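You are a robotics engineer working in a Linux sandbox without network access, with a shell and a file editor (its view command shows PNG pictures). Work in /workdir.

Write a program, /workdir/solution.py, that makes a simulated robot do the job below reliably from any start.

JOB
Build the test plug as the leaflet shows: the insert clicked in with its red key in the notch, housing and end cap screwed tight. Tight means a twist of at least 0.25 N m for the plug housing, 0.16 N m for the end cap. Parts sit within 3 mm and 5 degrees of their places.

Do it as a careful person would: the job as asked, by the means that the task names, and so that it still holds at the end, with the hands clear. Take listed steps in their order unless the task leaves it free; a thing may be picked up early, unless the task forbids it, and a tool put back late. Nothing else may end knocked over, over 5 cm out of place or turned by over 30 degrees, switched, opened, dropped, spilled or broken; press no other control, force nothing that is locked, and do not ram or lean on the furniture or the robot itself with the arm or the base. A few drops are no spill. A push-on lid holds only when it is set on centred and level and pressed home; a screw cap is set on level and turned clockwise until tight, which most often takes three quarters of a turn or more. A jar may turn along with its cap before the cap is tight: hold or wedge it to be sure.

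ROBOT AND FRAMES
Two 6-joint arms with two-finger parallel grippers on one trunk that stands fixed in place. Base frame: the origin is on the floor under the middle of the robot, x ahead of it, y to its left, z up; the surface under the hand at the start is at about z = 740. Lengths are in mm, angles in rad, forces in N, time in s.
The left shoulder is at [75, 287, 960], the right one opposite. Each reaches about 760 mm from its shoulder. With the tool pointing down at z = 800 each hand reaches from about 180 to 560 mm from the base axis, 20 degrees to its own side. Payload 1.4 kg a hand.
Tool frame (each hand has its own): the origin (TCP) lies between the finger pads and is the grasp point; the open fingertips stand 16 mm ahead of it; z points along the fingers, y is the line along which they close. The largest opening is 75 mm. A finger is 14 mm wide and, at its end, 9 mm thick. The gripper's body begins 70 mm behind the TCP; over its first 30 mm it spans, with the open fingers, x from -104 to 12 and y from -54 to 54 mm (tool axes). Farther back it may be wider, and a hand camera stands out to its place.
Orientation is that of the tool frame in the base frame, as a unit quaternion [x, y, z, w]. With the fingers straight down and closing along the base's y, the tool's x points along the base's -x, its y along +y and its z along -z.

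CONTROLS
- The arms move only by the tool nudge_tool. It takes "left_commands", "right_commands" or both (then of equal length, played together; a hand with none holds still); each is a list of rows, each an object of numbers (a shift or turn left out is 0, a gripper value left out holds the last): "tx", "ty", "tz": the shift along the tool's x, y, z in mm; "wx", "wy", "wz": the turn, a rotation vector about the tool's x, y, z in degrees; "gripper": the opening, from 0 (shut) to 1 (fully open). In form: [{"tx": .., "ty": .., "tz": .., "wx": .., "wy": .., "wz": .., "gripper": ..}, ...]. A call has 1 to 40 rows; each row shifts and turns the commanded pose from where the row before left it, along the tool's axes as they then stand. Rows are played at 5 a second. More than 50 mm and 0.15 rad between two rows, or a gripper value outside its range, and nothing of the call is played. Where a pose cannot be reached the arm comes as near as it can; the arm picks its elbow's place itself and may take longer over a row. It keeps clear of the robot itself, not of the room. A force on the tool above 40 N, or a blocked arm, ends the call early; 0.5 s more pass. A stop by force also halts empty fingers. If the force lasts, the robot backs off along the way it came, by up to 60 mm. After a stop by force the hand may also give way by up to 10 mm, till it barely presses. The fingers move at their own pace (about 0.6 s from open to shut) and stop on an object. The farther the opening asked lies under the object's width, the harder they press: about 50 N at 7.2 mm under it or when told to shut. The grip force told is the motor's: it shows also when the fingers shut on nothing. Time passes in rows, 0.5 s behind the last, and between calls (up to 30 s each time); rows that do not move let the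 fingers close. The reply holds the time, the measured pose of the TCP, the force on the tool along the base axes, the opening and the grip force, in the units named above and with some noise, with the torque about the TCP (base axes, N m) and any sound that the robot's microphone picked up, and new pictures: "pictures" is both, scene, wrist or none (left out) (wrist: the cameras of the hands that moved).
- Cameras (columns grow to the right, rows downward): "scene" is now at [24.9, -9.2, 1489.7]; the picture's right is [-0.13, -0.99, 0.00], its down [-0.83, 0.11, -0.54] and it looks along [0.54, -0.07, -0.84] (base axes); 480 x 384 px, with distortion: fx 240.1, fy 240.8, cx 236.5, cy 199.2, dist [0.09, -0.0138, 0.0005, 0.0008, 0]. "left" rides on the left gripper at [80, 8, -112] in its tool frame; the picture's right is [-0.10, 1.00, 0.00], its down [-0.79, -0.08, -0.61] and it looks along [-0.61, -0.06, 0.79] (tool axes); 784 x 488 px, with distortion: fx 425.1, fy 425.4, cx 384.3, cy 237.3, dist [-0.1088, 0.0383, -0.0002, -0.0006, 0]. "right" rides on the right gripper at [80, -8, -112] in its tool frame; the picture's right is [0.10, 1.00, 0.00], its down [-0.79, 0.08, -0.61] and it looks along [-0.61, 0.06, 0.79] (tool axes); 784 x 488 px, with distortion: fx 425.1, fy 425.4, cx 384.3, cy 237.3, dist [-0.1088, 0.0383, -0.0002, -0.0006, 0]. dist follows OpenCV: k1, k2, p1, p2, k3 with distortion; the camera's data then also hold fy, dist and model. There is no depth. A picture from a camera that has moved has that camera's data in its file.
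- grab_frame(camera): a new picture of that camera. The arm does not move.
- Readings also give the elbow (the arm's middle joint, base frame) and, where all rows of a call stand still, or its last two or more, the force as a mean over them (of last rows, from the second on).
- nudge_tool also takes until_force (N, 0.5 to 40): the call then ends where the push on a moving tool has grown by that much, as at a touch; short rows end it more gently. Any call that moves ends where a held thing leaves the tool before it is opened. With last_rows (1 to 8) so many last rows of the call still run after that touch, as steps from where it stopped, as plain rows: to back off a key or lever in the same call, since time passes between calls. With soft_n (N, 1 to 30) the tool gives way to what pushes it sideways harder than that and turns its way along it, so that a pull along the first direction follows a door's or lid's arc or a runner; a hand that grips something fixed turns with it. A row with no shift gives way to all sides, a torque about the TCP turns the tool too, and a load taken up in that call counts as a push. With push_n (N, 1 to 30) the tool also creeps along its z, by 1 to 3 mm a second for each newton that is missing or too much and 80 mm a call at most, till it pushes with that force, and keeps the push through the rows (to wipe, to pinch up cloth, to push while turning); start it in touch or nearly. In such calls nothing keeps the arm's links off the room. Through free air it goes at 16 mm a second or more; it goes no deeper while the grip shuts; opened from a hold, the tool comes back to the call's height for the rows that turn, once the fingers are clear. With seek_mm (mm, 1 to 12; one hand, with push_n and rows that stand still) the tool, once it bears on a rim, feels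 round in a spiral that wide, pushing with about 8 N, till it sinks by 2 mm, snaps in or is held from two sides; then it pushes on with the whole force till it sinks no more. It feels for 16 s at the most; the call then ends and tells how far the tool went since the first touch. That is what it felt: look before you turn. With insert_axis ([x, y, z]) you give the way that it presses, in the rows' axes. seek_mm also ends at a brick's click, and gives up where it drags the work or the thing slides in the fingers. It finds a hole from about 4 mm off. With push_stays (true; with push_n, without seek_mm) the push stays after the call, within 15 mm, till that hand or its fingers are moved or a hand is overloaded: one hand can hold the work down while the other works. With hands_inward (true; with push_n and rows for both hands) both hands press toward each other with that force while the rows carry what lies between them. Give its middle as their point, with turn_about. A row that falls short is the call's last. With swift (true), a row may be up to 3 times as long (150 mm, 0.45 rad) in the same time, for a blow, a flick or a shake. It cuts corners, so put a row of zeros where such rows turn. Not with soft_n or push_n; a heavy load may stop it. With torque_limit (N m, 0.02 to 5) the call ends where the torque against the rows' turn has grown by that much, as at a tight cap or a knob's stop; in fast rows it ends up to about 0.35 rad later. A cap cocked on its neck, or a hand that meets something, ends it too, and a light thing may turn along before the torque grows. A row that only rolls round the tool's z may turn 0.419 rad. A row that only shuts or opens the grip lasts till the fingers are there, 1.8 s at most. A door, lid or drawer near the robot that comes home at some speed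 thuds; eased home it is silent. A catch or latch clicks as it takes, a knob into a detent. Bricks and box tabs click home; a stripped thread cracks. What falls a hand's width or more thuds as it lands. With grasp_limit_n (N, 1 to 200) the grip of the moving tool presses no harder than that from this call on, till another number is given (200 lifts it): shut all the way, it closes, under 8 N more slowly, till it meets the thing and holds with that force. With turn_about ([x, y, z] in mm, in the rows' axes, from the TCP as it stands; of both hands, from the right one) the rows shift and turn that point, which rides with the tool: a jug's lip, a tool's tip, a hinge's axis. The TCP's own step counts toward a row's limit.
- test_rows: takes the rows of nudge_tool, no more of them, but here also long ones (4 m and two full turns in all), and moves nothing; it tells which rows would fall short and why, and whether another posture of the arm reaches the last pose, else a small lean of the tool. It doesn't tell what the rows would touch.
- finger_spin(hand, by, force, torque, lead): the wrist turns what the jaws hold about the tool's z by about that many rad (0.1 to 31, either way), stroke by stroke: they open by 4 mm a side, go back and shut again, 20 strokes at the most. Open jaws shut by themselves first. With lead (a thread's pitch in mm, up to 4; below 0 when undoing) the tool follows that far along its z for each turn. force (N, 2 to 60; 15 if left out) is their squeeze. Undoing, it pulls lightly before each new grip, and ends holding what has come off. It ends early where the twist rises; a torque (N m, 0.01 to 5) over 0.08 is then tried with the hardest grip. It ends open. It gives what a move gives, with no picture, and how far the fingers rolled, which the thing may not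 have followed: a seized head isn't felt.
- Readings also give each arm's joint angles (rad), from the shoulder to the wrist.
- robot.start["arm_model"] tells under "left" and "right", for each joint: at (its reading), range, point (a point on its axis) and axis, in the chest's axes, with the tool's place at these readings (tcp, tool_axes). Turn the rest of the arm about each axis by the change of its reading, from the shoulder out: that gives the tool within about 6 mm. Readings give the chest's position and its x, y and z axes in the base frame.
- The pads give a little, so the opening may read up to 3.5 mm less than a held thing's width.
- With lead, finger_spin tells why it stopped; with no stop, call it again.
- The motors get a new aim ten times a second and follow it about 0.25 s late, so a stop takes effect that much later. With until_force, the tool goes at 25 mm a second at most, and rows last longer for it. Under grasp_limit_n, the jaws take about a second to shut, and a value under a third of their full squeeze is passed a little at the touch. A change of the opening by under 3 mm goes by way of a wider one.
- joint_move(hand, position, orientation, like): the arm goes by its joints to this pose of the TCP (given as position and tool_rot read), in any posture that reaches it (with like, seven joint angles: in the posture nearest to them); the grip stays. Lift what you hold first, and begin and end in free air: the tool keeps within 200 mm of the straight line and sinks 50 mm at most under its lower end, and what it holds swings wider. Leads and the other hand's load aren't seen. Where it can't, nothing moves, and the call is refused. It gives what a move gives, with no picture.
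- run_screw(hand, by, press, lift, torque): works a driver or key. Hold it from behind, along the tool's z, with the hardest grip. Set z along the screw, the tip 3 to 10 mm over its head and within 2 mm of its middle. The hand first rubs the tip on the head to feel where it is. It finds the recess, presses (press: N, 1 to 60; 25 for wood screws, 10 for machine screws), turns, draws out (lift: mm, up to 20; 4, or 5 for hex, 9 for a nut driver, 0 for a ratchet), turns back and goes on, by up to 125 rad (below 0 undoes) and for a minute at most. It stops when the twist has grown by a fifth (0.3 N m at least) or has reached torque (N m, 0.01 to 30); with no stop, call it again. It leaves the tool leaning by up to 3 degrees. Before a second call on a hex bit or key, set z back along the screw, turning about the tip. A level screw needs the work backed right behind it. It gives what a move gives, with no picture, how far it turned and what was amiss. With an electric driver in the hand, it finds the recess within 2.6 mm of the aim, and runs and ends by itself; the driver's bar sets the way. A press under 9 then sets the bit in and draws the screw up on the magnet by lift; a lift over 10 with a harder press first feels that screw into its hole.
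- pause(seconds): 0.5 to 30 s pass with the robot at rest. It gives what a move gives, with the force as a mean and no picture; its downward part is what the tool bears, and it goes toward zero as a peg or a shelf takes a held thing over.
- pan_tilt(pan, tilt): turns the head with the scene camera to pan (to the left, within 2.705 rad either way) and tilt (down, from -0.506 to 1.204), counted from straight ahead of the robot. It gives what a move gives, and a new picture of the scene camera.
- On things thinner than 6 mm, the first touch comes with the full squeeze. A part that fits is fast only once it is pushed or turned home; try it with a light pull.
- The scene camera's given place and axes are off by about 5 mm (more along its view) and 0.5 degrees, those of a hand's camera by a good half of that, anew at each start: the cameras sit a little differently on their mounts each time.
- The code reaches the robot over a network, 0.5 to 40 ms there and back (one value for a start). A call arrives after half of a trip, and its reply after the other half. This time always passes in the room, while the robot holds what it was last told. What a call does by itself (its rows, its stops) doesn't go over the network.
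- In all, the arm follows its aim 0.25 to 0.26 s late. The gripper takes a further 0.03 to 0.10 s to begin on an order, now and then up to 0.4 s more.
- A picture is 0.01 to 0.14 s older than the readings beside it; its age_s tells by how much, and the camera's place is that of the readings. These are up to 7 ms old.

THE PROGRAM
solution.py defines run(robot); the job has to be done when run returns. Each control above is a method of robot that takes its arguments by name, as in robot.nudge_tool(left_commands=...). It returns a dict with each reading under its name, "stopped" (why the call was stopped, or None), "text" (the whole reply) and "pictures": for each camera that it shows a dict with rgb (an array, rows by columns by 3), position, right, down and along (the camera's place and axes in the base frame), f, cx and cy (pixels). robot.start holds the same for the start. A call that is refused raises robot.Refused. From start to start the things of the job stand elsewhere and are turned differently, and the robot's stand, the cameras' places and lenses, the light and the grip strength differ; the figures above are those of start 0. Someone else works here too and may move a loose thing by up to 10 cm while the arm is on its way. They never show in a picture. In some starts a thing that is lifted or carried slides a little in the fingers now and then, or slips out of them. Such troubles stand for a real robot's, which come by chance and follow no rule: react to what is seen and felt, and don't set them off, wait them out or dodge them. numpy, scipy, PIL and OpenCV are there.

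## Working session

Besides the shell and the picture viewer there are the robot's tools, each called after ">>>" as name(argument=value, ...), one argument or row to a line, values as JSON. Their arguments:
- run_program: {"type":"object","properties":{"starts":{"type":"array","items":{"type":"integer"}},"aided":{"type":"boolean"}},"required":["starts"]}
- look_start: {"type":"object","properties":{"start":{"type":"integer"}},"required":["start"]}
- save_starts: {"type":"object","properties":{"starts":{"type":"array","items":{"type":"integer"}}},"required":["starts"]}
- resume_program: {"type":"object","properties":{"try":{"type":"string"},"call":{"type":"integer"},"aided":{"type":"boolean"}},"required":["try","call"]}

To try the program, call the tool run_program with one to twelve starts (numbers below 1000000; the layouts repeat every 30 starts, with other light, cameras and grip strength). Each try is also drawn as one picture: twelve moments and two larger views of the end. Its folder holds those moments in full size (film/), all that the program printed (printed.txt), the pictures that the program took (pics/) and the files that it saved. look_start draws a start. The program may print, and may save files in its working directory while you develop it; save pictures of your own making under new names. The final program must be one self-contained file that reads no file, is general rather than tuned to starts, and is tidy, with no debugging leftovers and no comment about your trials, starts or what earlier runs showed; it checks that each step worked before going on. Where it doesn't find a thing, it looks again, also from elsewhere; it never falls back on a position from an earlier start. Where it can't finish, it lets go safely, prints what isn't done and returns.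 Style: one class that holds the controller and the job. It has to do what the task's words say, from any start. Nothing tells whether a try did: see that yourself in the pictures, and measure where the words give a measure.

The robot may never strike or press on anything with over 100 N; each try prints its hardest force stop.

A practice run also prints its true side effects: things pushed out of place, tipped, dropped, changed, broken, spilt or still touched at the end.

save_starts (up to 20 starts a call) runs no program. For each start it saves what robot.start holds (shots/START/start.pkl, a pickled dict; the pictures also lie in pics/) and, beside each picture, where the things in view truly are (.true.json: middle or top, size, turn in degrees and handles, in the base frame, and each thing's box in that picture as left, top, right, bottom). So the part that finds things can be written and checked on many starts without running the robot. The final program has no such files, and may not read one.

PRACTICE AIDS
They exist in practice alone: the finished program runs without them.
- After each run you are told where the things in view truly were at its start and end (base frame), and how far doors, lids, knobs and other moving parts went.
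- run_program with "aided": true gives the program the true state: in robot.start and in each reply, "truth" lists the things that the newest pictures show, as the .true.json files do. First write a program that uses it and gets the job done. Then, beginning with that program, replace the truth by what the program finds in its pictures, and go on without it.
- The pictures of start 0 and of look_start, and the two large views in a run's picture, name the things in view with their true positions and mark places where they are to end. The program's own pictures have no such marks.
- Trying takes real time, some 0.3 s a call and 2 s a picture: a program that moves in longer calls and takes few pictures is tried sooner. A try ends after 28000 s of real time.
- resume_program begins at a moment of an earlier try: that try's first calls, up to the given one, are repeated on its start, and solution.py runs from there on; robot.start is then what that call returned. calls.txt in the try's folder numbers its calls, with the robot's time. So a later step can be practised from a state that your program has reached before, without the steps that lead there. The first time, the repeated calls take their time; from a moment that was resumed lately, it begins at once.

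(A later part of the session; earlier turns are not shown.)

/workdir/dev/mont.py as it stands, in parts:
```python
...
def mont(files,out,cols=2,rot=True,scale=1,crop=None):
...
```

View /workdir/view/a.png

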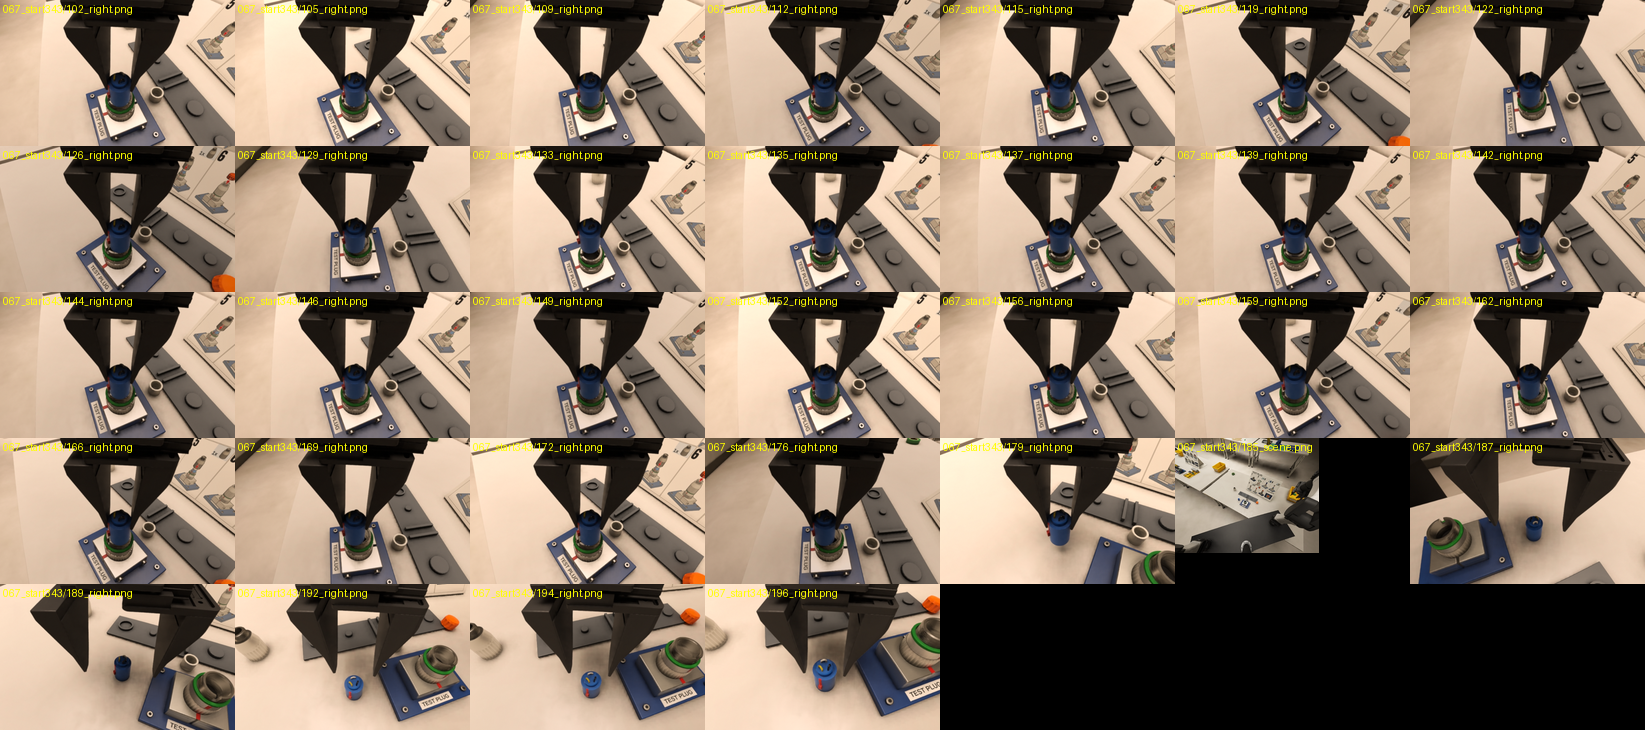

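View /workdir/view/b.png

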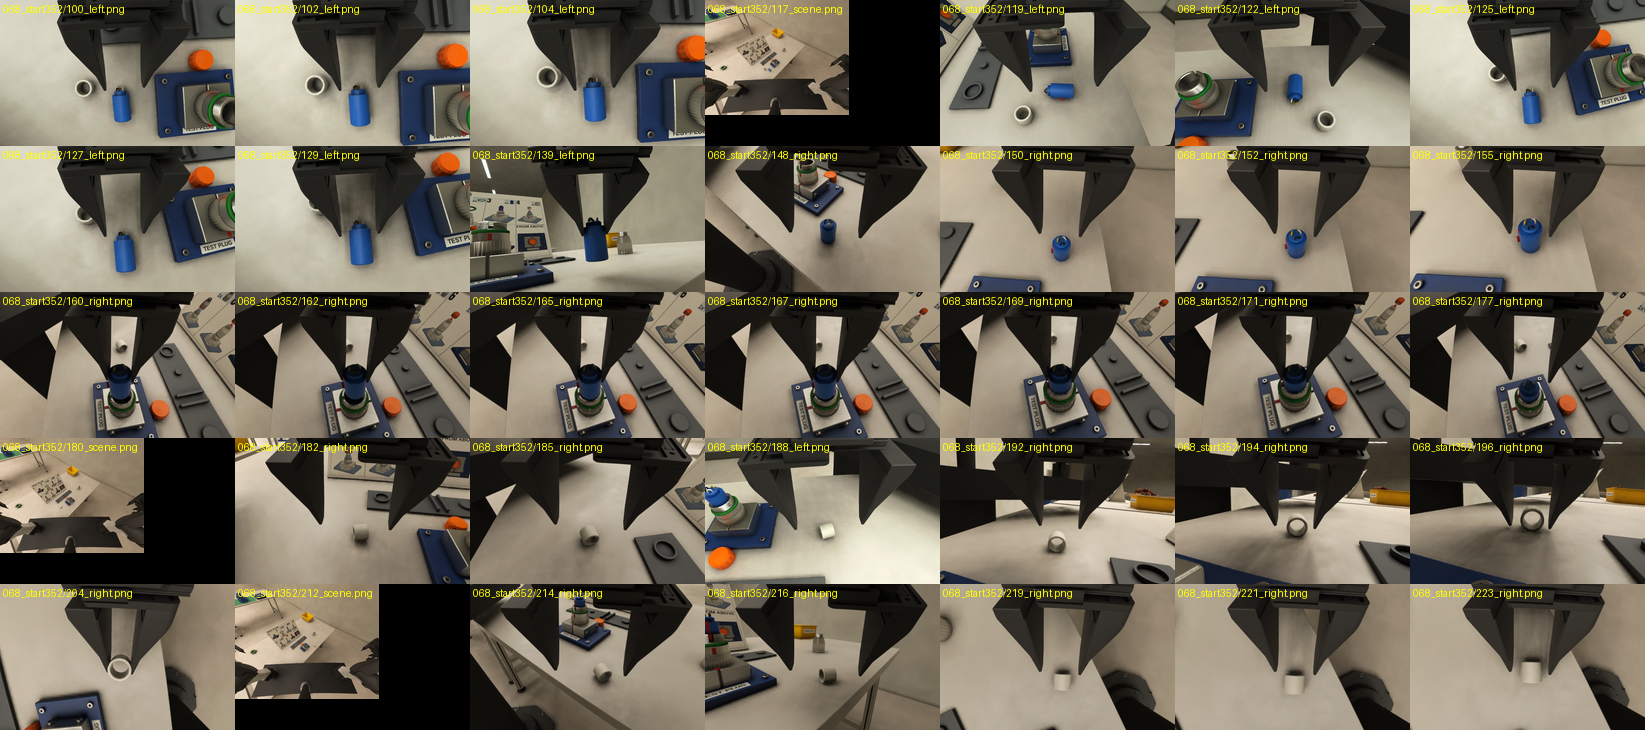

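```bash
cd /workdir && rm -f view/*.png && cat > /tmp/ext.py <<'E'
import sys,glob,os
sys.path.insert(0,'/workdir/dev')
from mont import mont
def around(run,n,before=4,after=2):
    fs=sorted(glob.glob(f'/workdir/runs/{run}/pics/*.png'))
    i=[k for k,f in enumerate(fs) if os.path.basename(f)==f'{n:03d}_scene.png'][0]
    return fs[i-before:i]+fs[i+1:i+1+after]
items=[a.split(':') for a in sys.argv[2:]]
mont(sum([around(r,int(n)) for r,n in items],[]),f'/workdir/view/{sys.argv[1]}.png',6,True,0.34)
E
python3 /tmp/ext.py a 067_start340:24 067_start342:23 067_start344:136 068_start348:134 069_start361:138 069_start363:28 069_start370:24 069_start371:132
```

```text
(no output)
```

View /workdir/view/a.png

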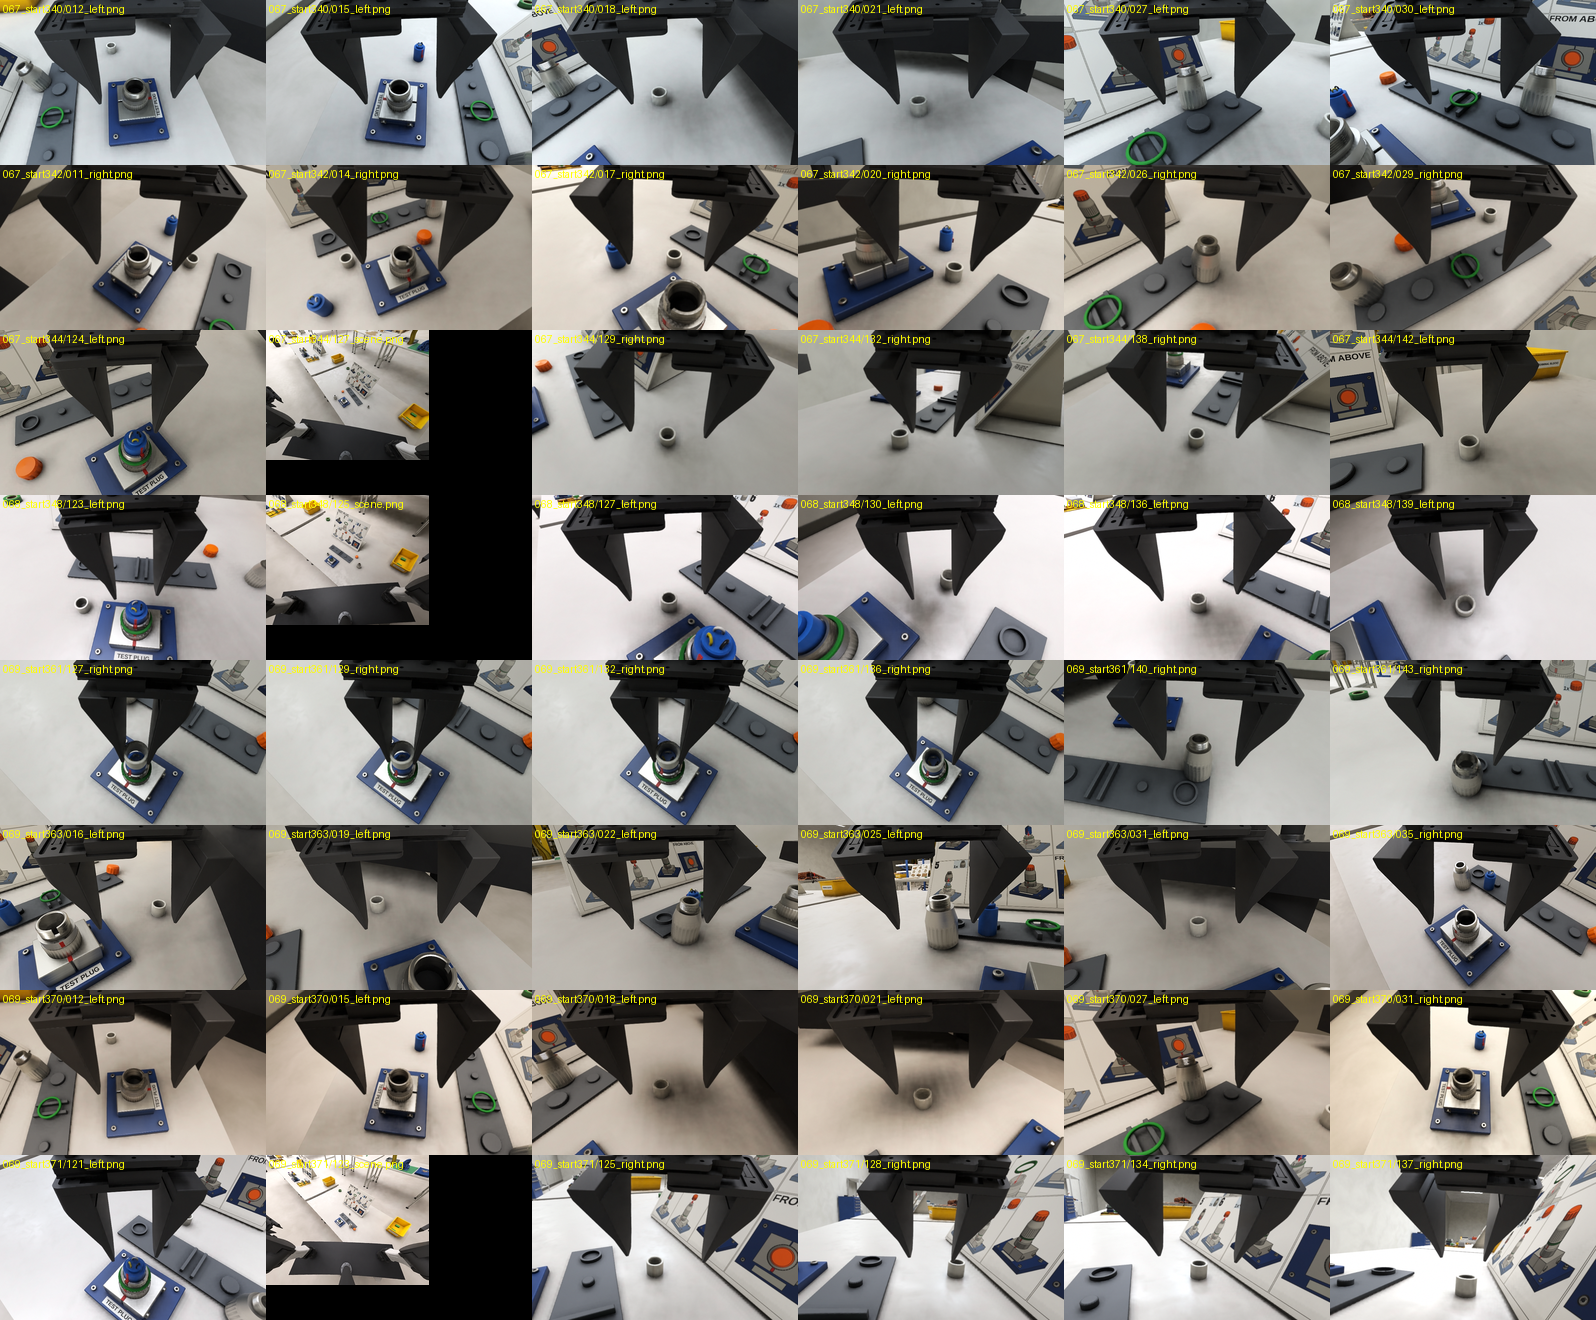

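```bash
cd /workdir && rm -f view/*.png && python3 - <<'E'
import sys,glob,os
sys.path.insert(0,'/workdir/dev')
from mont import mont
def rng(run,lo,hi):
    return [f for f in sorted(glob.glob(f'/workdir/runs/{run}/pics/*.png')) if lo<=int(os.path.basename(f)[:3])<=hi]
mont(rng('069_start361',140,185)+rng('069_start368',55,180),'/workdir/view/a.png',9,True,0.23)
mont(rng('068_start359',20,102)+rng('069_start360',20,93),'/workdir/view/b.png',9,True,0.23)
E
```

```text
(no output)
```

View /workdir/view/a.png

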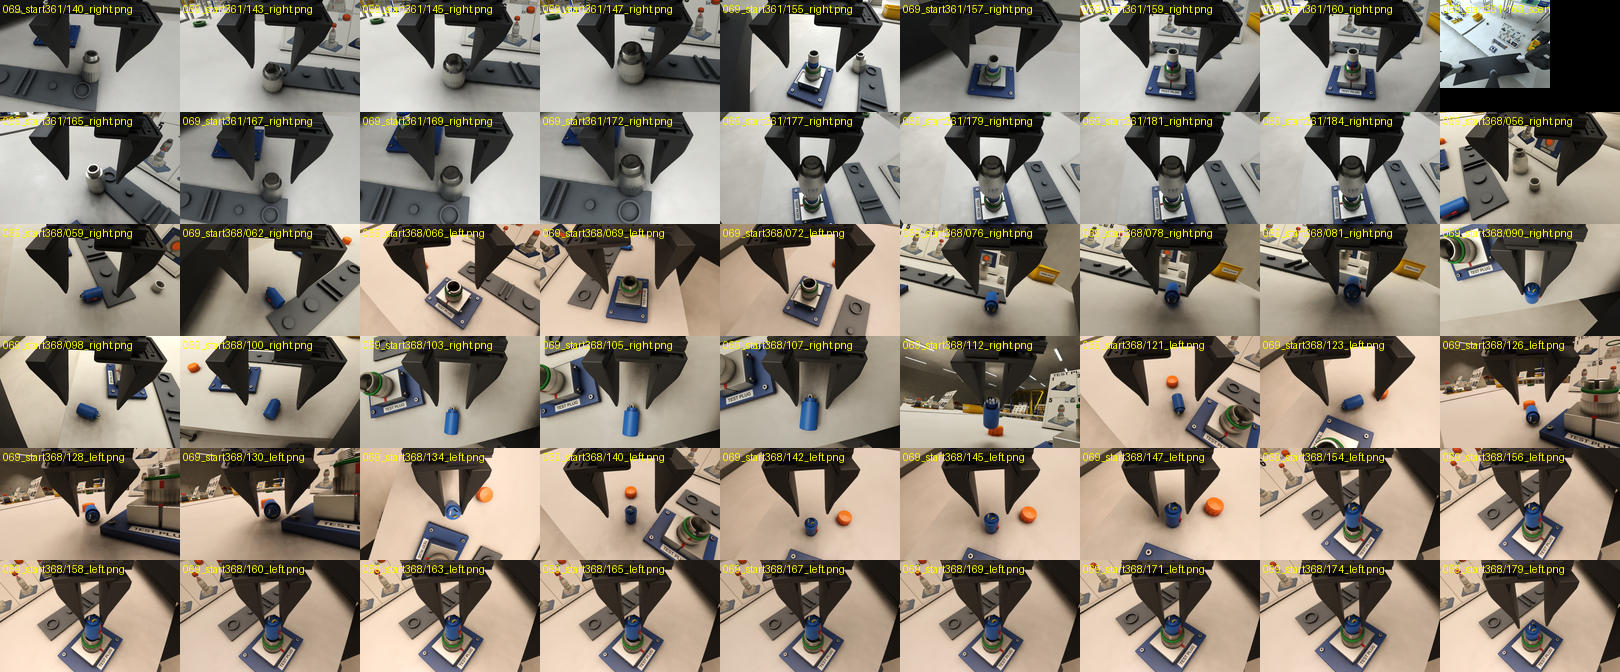

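View /workdir/view/b.png

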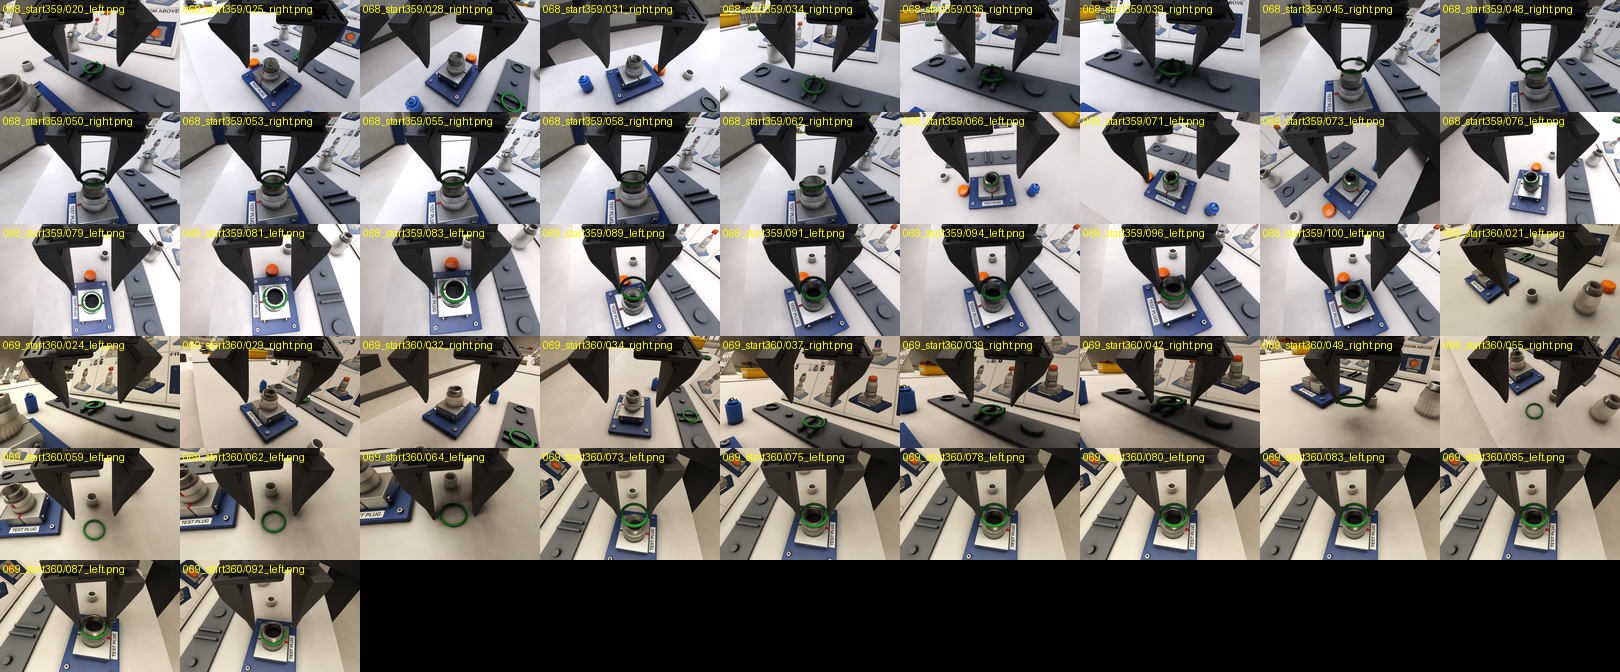

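```bash
cd /workdir && sed -n 330,700p solution.py
```

```text
    merit = score * min(1, 0.5 + seen) - 0.01 * gap ** 2 @ stiffness
    return SimpleNamespace(pose=pose, score=score, share=seen, merit=merit)


def snap(view, outline, pose, span, sigma, height=0, starts=2):
    """Seeks a thing within span (mm) of a pose across the line of sight, and fits it there."""
    sight = unit(apply(pose, height * UP) - view.pose[:3, 3])
    across = unit(np.cross(sight, view.pose[:3, 1]))
    step = max(1.0, span / 12)
    steps = np.arange(-span, span + 0.1, step)
    shifts = grid_of(steps, steps, [0]) @ np.array([across, np.cross(sight, across), sight])
    stiffness = 1 / np.array(sigma[:3], float) ** 2
    shifts -= np.outer(shifts @ (stiffness * sight) / (stiffness @ sight ** 2), sight)
    ratings = match_shifts(view, pose, outline(eye_of(view, pose)), shifts, slopes(view, 1.5 + step))
    return max((fit([view], outline, frame(shifts[index]) @ pose, pose, sigma, height)
                for index in peaks(ratings, shifts, starts, 3.5)), key=lambda result: result.merit)


FINGER_TIP, FINGER_HEEL, FINGER_ROOT = (5.2, 0.15, 16.0), (-5.3, 0.1, 15.8), (-43.8, 0.4, -27.7)
FINGER_NAIL, FINGER_KNEE = (6.2, 2.6, 16.0), (6.0, 7.7, -11.6)


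def finger_points(points, side, opening):
    return (np.array(points) + (0, opening / 2, 0)) * (1, side, 1)


def finger_outline(opening):
    rows = []
    for side in (-1, 1):
        tip, heel, root, nail, knee = finger_points(
            [FINGER_TIP, FINGER_HEEL, FINGER_ROOT, FINGER_NAIL, FINGER_KNEE], side, opening)
        for start, end, first, last, count, outward in ((tip, heel, 0.2, 0.8, 4, (0, -side, 0)),
                                                        (heel, root, 0.05, 0.4, 10, (0, -side, 0)),
                                                        (nail, knee, 0.1, 0.9, 16, (0, side, 0)),
                                                        (tip, nail, 0.3, 0.7, 3, (1, 0, 0))):
            points = start + np.linspace(first, last, count)[:, None] * (end - start)
            rows.append(edge_rows(points, unit(end - start), outward, DARK, 1.0))
    return np.vstack(rows)


def grid_of(xs, ys, zs):
    return np.stack(np.meshgrid(xs, ys, zs), axis=-1).reshape(-1, 3)


def find_mount(view, mount, opening):
    """The hand camera's true place in the tool's axes, from where the fingertips stand in its picture."""
    rows, tool = finger_outline(opening), view.pose @ inverse(mount)
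    shifts = grid_of(np.arange(-9, 9.1, 0.5), np.arange(-9, 9.1, 0.5), np.arange(-9, 9.1, 3)) @ view.pose[:3, :3].T
    first = frame(shifts[match_shifts(view, tool, rows, shifts, slopes(view, 1.5)).argmax()]) @ tool
    result = fit([view], lambda eye: rows, first, tool, (3, 3, 3, 0.005, 0.005, 0.005), reaches=(4, 3, 2, 1.5, 1.5))
    return inverse(result.pose) @ view.pose


def hide(view, points, margin):
    """Marks the convex hull of points (camera's axes) as covered."""
    hull = cv2.convexHull(np.round(project(view, points)).astype(np.int32))
    cv2.fillConvexPoly(view.hidden, hull, 1)
    cv2.polylines(view.hidden, [hull], True, 1, 2 * margin + 1)


def hide_gripper(view, mount, opening):
    for side in (-1, 1):
        for points in ([FINGER_TIP, FINGER_HEEL, FINGER_NAIL, FINGER_KNEE, FINGER_ROOT],
                       [FINGER_KNEE, FINGER_ROOT, (8, 25, -53), (8, 25, -70), (-60, 0, -60), (6, 0, -70)]):
            hide(view, apply(inverse(mount), finger_points(points, side, opening)), 2)
    hide(view, apply(inverse(mount), grid_of((9, -40), (-62, 62), (-59, -72))), 2)


# The fixture's frame: the origin on the plug's axis at the foot of the plate, x toward the label and the notch.
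FOOT, PLATE, BLOCK, FLANGE, RIM = 2.8, 8.0, 32.3, 59.1, 72.4

SHAPES = {
    "insert": turned_shape([(-1, 0, ANY, 0), (12.96, 0, ANY, 0.5), (12.96, 37.6, ANY, 0.5), (9.2, 37.6, ANY, 0.3),
                            (9.2, 42.6, ANY, 0.5), (-1, 42.6, ANY, 0)], BLUE),
    "sleeve": turned_shape([(9.53, 0, DARK, 0.4), (12.57, 0, ANY, 0.5), (12.57, 21.0, ANY, 0.5),
                            (9.53, 21.0, DARK, 0.8)], ANY),
    "housing": turned_shape([(17, 0, ANY, 0), (21, 0, ANY, 0.5), (21, 31.7, ANY, 0), (17, 49.2, ANY, 1),
                             (12.08, 49.2, ANY, 0), (12.08, 61.4, ANY, 1), (8.93, 61.4, ANY, 1.5),
                             (8.93, 46, ANY, 0)], ANY),
    "cap": turned_shape([(13.3, 0, DARK, 1), (16.9, 0, ANY, 0.5), (16.9, 15.2, ANY, 0.3), (15.05, 19.4, ANY, 0.7),
                         (-1, 19.4, ANY, 0), (-1, 15, ANY, 0), (13.3, 15, ANY, 0)], ORANGE),
}
SEATS = {"ring": 59.1, "insert": 50.2, "sleeve": 87.7, "housing": 63.7, "cap": 112.8}


def ring_outline(eye):
    """The ring's section is a square with round corners."""
    middle = circle_edge(19.2, 2.0, GREEN)
    across = unit(np.cross(middle[:, 3:6], eye - middle[:, :3]))
    offset = across * (0.87 + 0.92 * (np.hypot(across[:, 0], across[:, 1]) + np.abs(across[:, 2])))[:, None]
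    return np.vstack([edge_rows(middle[:, :3] + side * offset, middle[:, 3:6], side * across, GREEN, 1.0)
                      for side in (-1, 1)])


def outline_of(name):
    return ring_outline if name == "ring" else lambda eye: turned_outline(SHAPES[name], eye)


def in_fixture(points, built):
    """Whether points lie in the fixture, or in a part that is built on it (built is a dict of their heights)."""
    radius, z = np.hypot(points[..., 0], points[..., 1]), points[..., 2]
    inside = (np.abs(points[..., 0]) < 30.3) & (np.abs(points[..., 1]) < 37) & (z < BLOCK - 0.4)
    inside |= (radius < 21) & (z < FLANGE - 0.3) | (radius < 16.6) & (z < RIM - 0.3)
    inside &= (radius > 13.6) | (z < SEATS["insert"])
    for name in SHAPES.keys() & built.keys():
        inside |= SHAPES[name].solid(points - built[name] * UP)
    return inside


def fixture_outline(eye, built):
    """The edges of the fixture and of the parts that are built on it."""
    top = box_edge(-50, 50, -65, 65, PLATE, BLUE, 1, 4)
    block = box_edge(-29.8, 29.8, -35.9, 35.9, BLOCK, NOT_BLUE, 0.7, 2)
    rows = [top[facing(top, eye) < 0], block[facing(block, eye) < 0], box_edge(34.0, 46.3, -28.2, 28.2, 9.5, BRIGHT)]
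    rows += [circle_edge(1.77, 13.1, DARK, 1.5, 8, (x, y)) for x in (-38.1, 38.1) for y in (-53.15, 53.15)]
    rows += [line_edge((22, side * 2.5, BLOCK), (28.5, side * 2.5, BLOCK), (0, side, 0), RED, 1, 1.5) for side in (-1, 1)]
    if "insert" not in built:
        rows += [circle_edge(13.25, RIM, DARK), circle_edge(16.8, RIM, ANY, 0.3)]
    if "sleeve" in built and "housing" not in built:
        ring = ring_outline(eye - built["ring"] * UP)
        ring[:, 2], ring[:, 12] = ring[:, 2] + built["ring"], 0.8
        rows.append(ring[ring[:, :2] @ unit(eye[:2]) > -6])
    for name in (name for name in SHAPES if name in built):
        part = turned_outline(SHAPES[name], eye - built[name] * UP)
        part[:, 2] += built[name]
        rows.append(part[part[:, 2] > RIM + 0.5])
    return in_sight(np.vstack(rows), eye, lambda points: in_fixture(points, built))


def outline_at_fixture(name, pose, built):
    """A part's outline, without what the fixture and the plug cover of it at this pose in the fixture's frame."""
    in_bore = name == "insert" and np.hypot(*pose[:2, 3]) < 8 and pose[2, 3] > 40

    def solid(points):
        points = apply(pose, points)
        return in_fixture(points, built) | (points[..., 2] < RIM + 1) & in_bore

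    def outline(eye):
        rows = outline_of(name)(eye)
        shown = in_sight(rows, eye, solid)
        return shown if len(shown) else rows[:1]

    return outline


# The arms

def make_arm(model, chest):
    """An arm's model. Its elbow is kept bent, since in a straight arm the joints' friction reads as a great force."""
    used = [i for i, axis in enumerate(model["axis"]) if np.any(axis)]
    low, high = np.array(model["range"])[used].T
    low[2] = 0.5
    return SimpleNamespace(used=used, zero=np.array(model["at"])[used], low=low, high=high, errors=np.zeros(6),
                           points=apply(chest, np.array(model["point"])[used]),
                           axes=unit(np.array(model["axis"])[used] @ chest[:3, :3].T),
                           tool=chest @ frame_of_axes(model["tcp"], model["tool_axes"]))


def chain(arm, joints):
    """For rows of joint angles: the tool's poses, the joints' places, and how the tool moves with each joint."""
    pose, places, axes = np.tile(np.eye(4), (len(joints), 1, 1)), [], []
    for point, axis, angle in zip(arm.points, arm.axes, (joints - arm.zero).T):
        places.append(pose[:, :3, :3] @ point + pose[:, :3, 3])
        axes.append(pose[:, :3, :3] @ axis)
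        turn = frame(rotvec=angle[:, None] * axis)
        turn[:, :3, 3] = point - turn[:, :3, :3] @ point
        pose = pose @ turn
    pose, places, axes = pose @ arm.tool, np.stack(places, axis=1), np.stack(axes, axis=1)
    return pose, places, np.concatenate([np.cross(axes, pose[:, None, :3, 3] - places), axes], axis=2)


def bearing(vectors):
    return np.arctan2(vectors[..., 1], vectors[..., 0])


def solve(arm, poses, seed=None, margin=0.06):
    """True joint angles for an array of tool poses, and which poses they reach within the joints' ranges."""
    joints = np.zeros((len(poses), 6)) + ((0, 0.4, 1.7, 0.9, 1.57, 0) if seed is None else seed)
    if seed is None:
        swing = bearing(poses[:, :3, 3] - arm.points[0]) - bearing(arm.points[3] - arm.points[0])
        joints[:, 0] = arm.zero[0] + arm.axes[0, 2] * ((swing + np.pi) % (2 * np.pi) - np.pi)
    scale, missed = np.array([1, 1, 1, 200, 200, 200.0]), np.ones(len(poses), bool)
    for _ in range(24):
        index = np.flatnonzero(missed)
        if not len(index):
            break
        tools, _, motion = chain(arm, joints[index])
        gap, motion = gap_between(tools, poses[index]) * scale, motion * scale
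        step = np.linalg.solve(motion @ np.swapaxes(motion, 1, 2) + 100 * np.eye(6), motion @ gap[..., None])[..., 0]
        step /= np.maximum(np.abs(step).max(axis=1, keepdims=True) / 0.5, 1)
        joints[index] = np.clip(joints[index] + step, arm.low + arm.errors + margin, arm.high + arm.errors - margin)
        missed[index] = np.linalg.norm(gap, axis=1) > 0.1
    return joints, ~missed


# The bench, seen from afar

TABLE = 740.0
BOARD, RAILS = (36.0, 160.0, 6.0), 15.0
SIZES = {"ring": (21.2, 4.2), "insert": (13, 49), "sleeve": (12.6, 21), "housing": (21, 61.4), "cap": (17, 19.4)}
SHEET_LEAN = np.radians(27)


def share(values, none, full):
    return np.clip((values - none) / (full - none), 0, 1)


def colour_maps(view):
    red, green, blue = np.moveaxis(view.rgb, -1, 0)
    level = np.maximum(view.rgb.max(axis=-1), 40)
    return SimpleNamespace(grey=view.rgb.mean(axis=-1), blue=(blue - red) / level, orange=(red - blue) / level,
                           green=(green - np.maximum(red, blue)) / level, red=(red - green) / level,
                           tint=np.ptp(view.rgb, axis=-1) / level)


def values_at(view, image, poses, points):
    """For each pose, the values of an image at points that move with the pose."""
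    return np.concatenate([sample(image, project(view, apply(inverse(view.pose) @ some, points)))
                           for some in np.array_split(poses, 1 + len(poses) // 8000)])


def mean_at(view, image, poses, points):
    return values_at(view, image, poses, points).mean(axis=1)


def poses_round(middle, spans, steps):
    """Poses on a grid of shifts along x and y and turns about z."""
    grid = grid_of(*(np.arange(-span, span + step / 2, step) for span, step in zip(spans, steps)))
    return middle @ frame(grid * (1, 1, 0), grid * UP)


def best_pose(rate, middle, spans, steps):
    """The pose near middle that is rated highest, and its rating."""
    for _ in range(3):
        poses = poses_round(middle, spans, steps)
        ratings = rate(poses)
        middle, spans, steps = poses[ratings.argmax()], np.multiply(steps, 4 / 3), np.divide(steps, 3)
    return middle, ratings.max()


def rectangle(x, y, z, count=5):
    """Points on the four sides of a rectangle, side by side."""
    along = np.linspace(-0.85, 0.85, count)
    return ([grid_of([side * x], y * along, [z]) for side in (-1, 1)]
            + [grid_of(x * along, [side * y], [z]) for side in (-1, 1)])


def find_board(view):
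    """The peg board, a grey strip that is darker than the bench all round it. Its x points to the robot's side."""
    maps, (x, y, z) = colour_maps(view), BOARD
    level, plain = np.log(maps.grey + 10), share(maps.tint, 0.45, 0.3)

    def contrast(poses, margin, count):
        inside = values_at(view, level, poses, np.vstack(rectangle(x - margin, y - margin, z, count)))
        outside = values_at(view, level, poses, np.vstack(rectangle(x + margin, y + margin, z - 2, count)))
        return share(outside - inside, 0.05, 0.25).mean(axis=1)

    def rate(poses):
        rating = contrast(poses, 13, 2) / 4
        likely = rating >= np.sort(rating)[-min(len(poses), 8000)]
        rating[likely] += (contrast(poses[likely], 6, 7) + contrast(poses[likely], 1.5, 9)
                           + mean_at(view, plain, poses[likely], np.vstack(rectangle(x - 12, y - 12, z)))) / 4
        return rating

    pose, rating = best_pose(rate, frame((480, 0, TABLE)), (300, 450, np.pi / 2), (10, 10, 0.1))
    return pose @ frame(rotvec=UP * np.pi * (pose[:2, 0] @ pose[:2, 3] > 0)), rating


def find_fixture(view, middle, spans, steps):
    """The fixture, a blue plate with a light block and a label."""
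    maps = colour_maps(view)
    blue = share(maps.blue, 0.1, 0.4)
    plate = np.vstack(rectangle(46, 61, PLATE)[2:] + [grid_of((-45, 45), (-55, -42, 42, 55), [PLATE]),
                                                     grid_of((-20, 0, 20), (-50, 50), [PLATE])])
    plain = np.vstack(rectangle(56, 71, 2) + rectangle(24, 30, BLOCK, 3) + [grid_of([40], np.linspace(-22, 22, 9), [9.5])])
    bore = grid_of((-5, 5), (-5, 5), [RIM])

    def rate(poses):
        rating = mean_at(view, blue, poses, plate)
        likely = rating >= np.sort(rating)[-min(len(poses), 8000)]
        rating[likely] += (1.5 * mean_at(view, 1 - blue, poses[likely], plain)
                           + 0.5 * mean_at(view, share(maps.grey, 160, 40) * (1 - blue), poses[likely], bore))
        return rating / 3

    return best_pose(rate, middle, spans, steps)


def on_sheet(places):
    """Points on the leaflet's printed face. Its frame lies at the middle of the lower edge, with x to the front."""
    return apply(frame(rotvec=(0, -SHEET_LEAN, 0)), np.pad(places, ((0, 0), (1, 0))))


def find_leaflet(view, board):
    """The leaflet, which leans behind the board, from the colours of its print."""
    maps = colour_maps(view)
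    marks = [(share(maps.orange, 0.25, 0.7), [(151, 69), (51, 114), (-13, 132), (-49, 102)]),
             (share(maps.blue, 0.05, 0.4), [(114, 90), (114, 50), (188, 90), (188, 50), (151, 98), (15, 50), (65, 39),
                                            (85, 53), (-180, 197), (-130, 188), (-110, 203), (53, 228), (89, 264)]),
             (share(maps.grey, 150, 70), [(y, 293) for y in range(-185, -40, 12)]
              + [(y, 136) for y in range(108, 200, 12)])]
    marks = [(cv2.GaussianBlur(image, (0, 0), 1.2), on_sheet(places)) for image, places in marks]
    return best_pose(lambda poses: np.mean([mean_at(view, image, poses, points) for image, points in marks], axis=0),
                     board @ frame((-170, 0, 0)), (140, 240, 0.6), (8, 8, 0.06))


def find_brink(view, board, fixture):
    """The bench's front edge, as a frame on it whose x points off the bench."""
    grey = colour_maps(view).grey
    step = cv2.morphologyEx(cv2.GaussianBlur(grey, (0, 0), 0.7), cv2.MORPH_GRADIENT, np.ones((3, 3), np.uint8))
    sharp, line = step / (step + 12), grid_of([0], np.linspace(-450, 450, 90), [0])
    front = board @ frame((apply(inverse(board), fixture[:3, 3])[0] + 200, 0, 0))
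    return best_pose(lambda poses: mean_at(view, sharp, poses, line) - mean_at(view, sharp, poses, line - (18, 0, 0)),
                     front, (130, 0, 0.3), (3, 1, 0.012))


def drum(radius, low, high, count=12):
    return np.vstack([circle_edge(radius, z, ANY, count=count)[:, :3] for z in (low, high)])


def middle_of(name, pose):
    return apply(pose, SIZES[name][1] / 2 * UP)


def hull_of(name, pose):
    """Points that span a part: a drum, or the housing with its cone."""
    radius, height = SIZES[name]
    corners = SHAPES[name].corners[[1, 2, 3, 5]] if name == "housing" else ((radius, 0), (radius, height))
    return apply(pose, np.vstack([circle_edge(*corner, ANY, count=24)[:, :3] for corner in corners]))


def oddness(view, board, size):
    """How far each pixel differs from the bare bench and the bare board; size is in pixels to the mm."""
    grey = colour_maps(view).grey
    corners = project(view, apply(inverse(view.pose) @ board, np.vstack(rectangle(*BOARD, 20) + [
        grid_of((-BOARD[0], BOARD[0]), (-BOARD[1], BOARD[1]), (0, BOARD[2]))])))
    cover = np.zeros(grey.shape, np.uint8)
    cv2.fillConvexPoly(cover, cv2.convexHull(np.round(corners * 16).astype(np.int32)), 1, shift=4)
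    bare = np.float32((cv2.dilate(cover | view.hidden, np.ones((5, 5), np.uint8)) == 0) & (grey > 110))
    filled = (cv2.GaussianBlur(grey * bare, (0, 0), 60 * size) + 0.2) / (cv2.GaussianBlur(bare, (0, 0), 60 * size) + 1e-3)
    bench = cv2.medianBlur(np.uint8(np.clip(np.where(cover | view.hidden, filled, grey), 0, 255)), 2 * int(60 * size) + 1)
    expected = np.float32(np.where(cover, np.median(grey[cover > 0]) if cover.any() else 0, bench))
    slack = np.ones((2 * int(1 + 2 * size) + 1,) * 2, np.uint8)
    odd = np.maximum(np.maximum(grey - cv2.dilate(expected, slack), cv2.erode(expected, slack) - grey) - 6, 0)
    return odd / (odd + 25)


def find_spots(view, bench, names, shunned, known):
    """The likeliest place of each named part, and its rating.

    Places where a part was sought in vain are shunned; the one where it was last known to be is favoured.
    """
    size = view.focal[0] * -view.pose[2, 2] / (view.pose[2, 3] - TABLE)
    maps = colour_maps(view)
    plain = share(maps.tint, 0.5, 0.3)
    grey = oddness(view, bench.board, size) * plain
    disc = cv2.getStructuringElement(cv2.MORPH_ELLIPSE, (2 * int(10 * size + 0.5) + 1,) * 2)
    holes = share(cv2.morphologyEx(maps.grey, cv2.MORPH_BLACKHAT, disc), 10, 110) * grey
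    images = {"ring": share(maps.green, 0.03, 0.25), "cap": share(maps.orange, 0.3, 0.7) * share(maps.red, 0.1, 0.35),
              "insert": share(maps.blue, 0.3, 0.7), "housing": grey, "sleeve": grey}
    poses = poses_round(bench.board, (320, 440, 0), (3, 3, 1))
    poses = poses[apply(inverse(bench.brink), poses[:, :3, 3])[:, 0] < -15]
    local = apply(inverse(bench.board), poses[:, :3, 3])
    poses[:, 2, 3] += BOARD[2] * (np.abs(local[:, :2]) < BOARD[:2]).all(axis=1)
    weight = share(np.linalg.norm(local, axis=1), 480, 300)
    free, spots = np.float32(view.hidden == 0), {}
    for name in (name for name in images if name in names):
        radius, height = SIZES[name]
        points = np.vstack([drum(0.7 * radius, 0.25 * height, 0.6 * height, 8),
                            drum(0.3 * radius, 0.45 * height, 0.9 * height, 4)])
        rating = mean_at(view, images[name] * free, poses, drum(radius - 2, 4, 11) if name == "ring" else points)
        if images[name] is grey:
```

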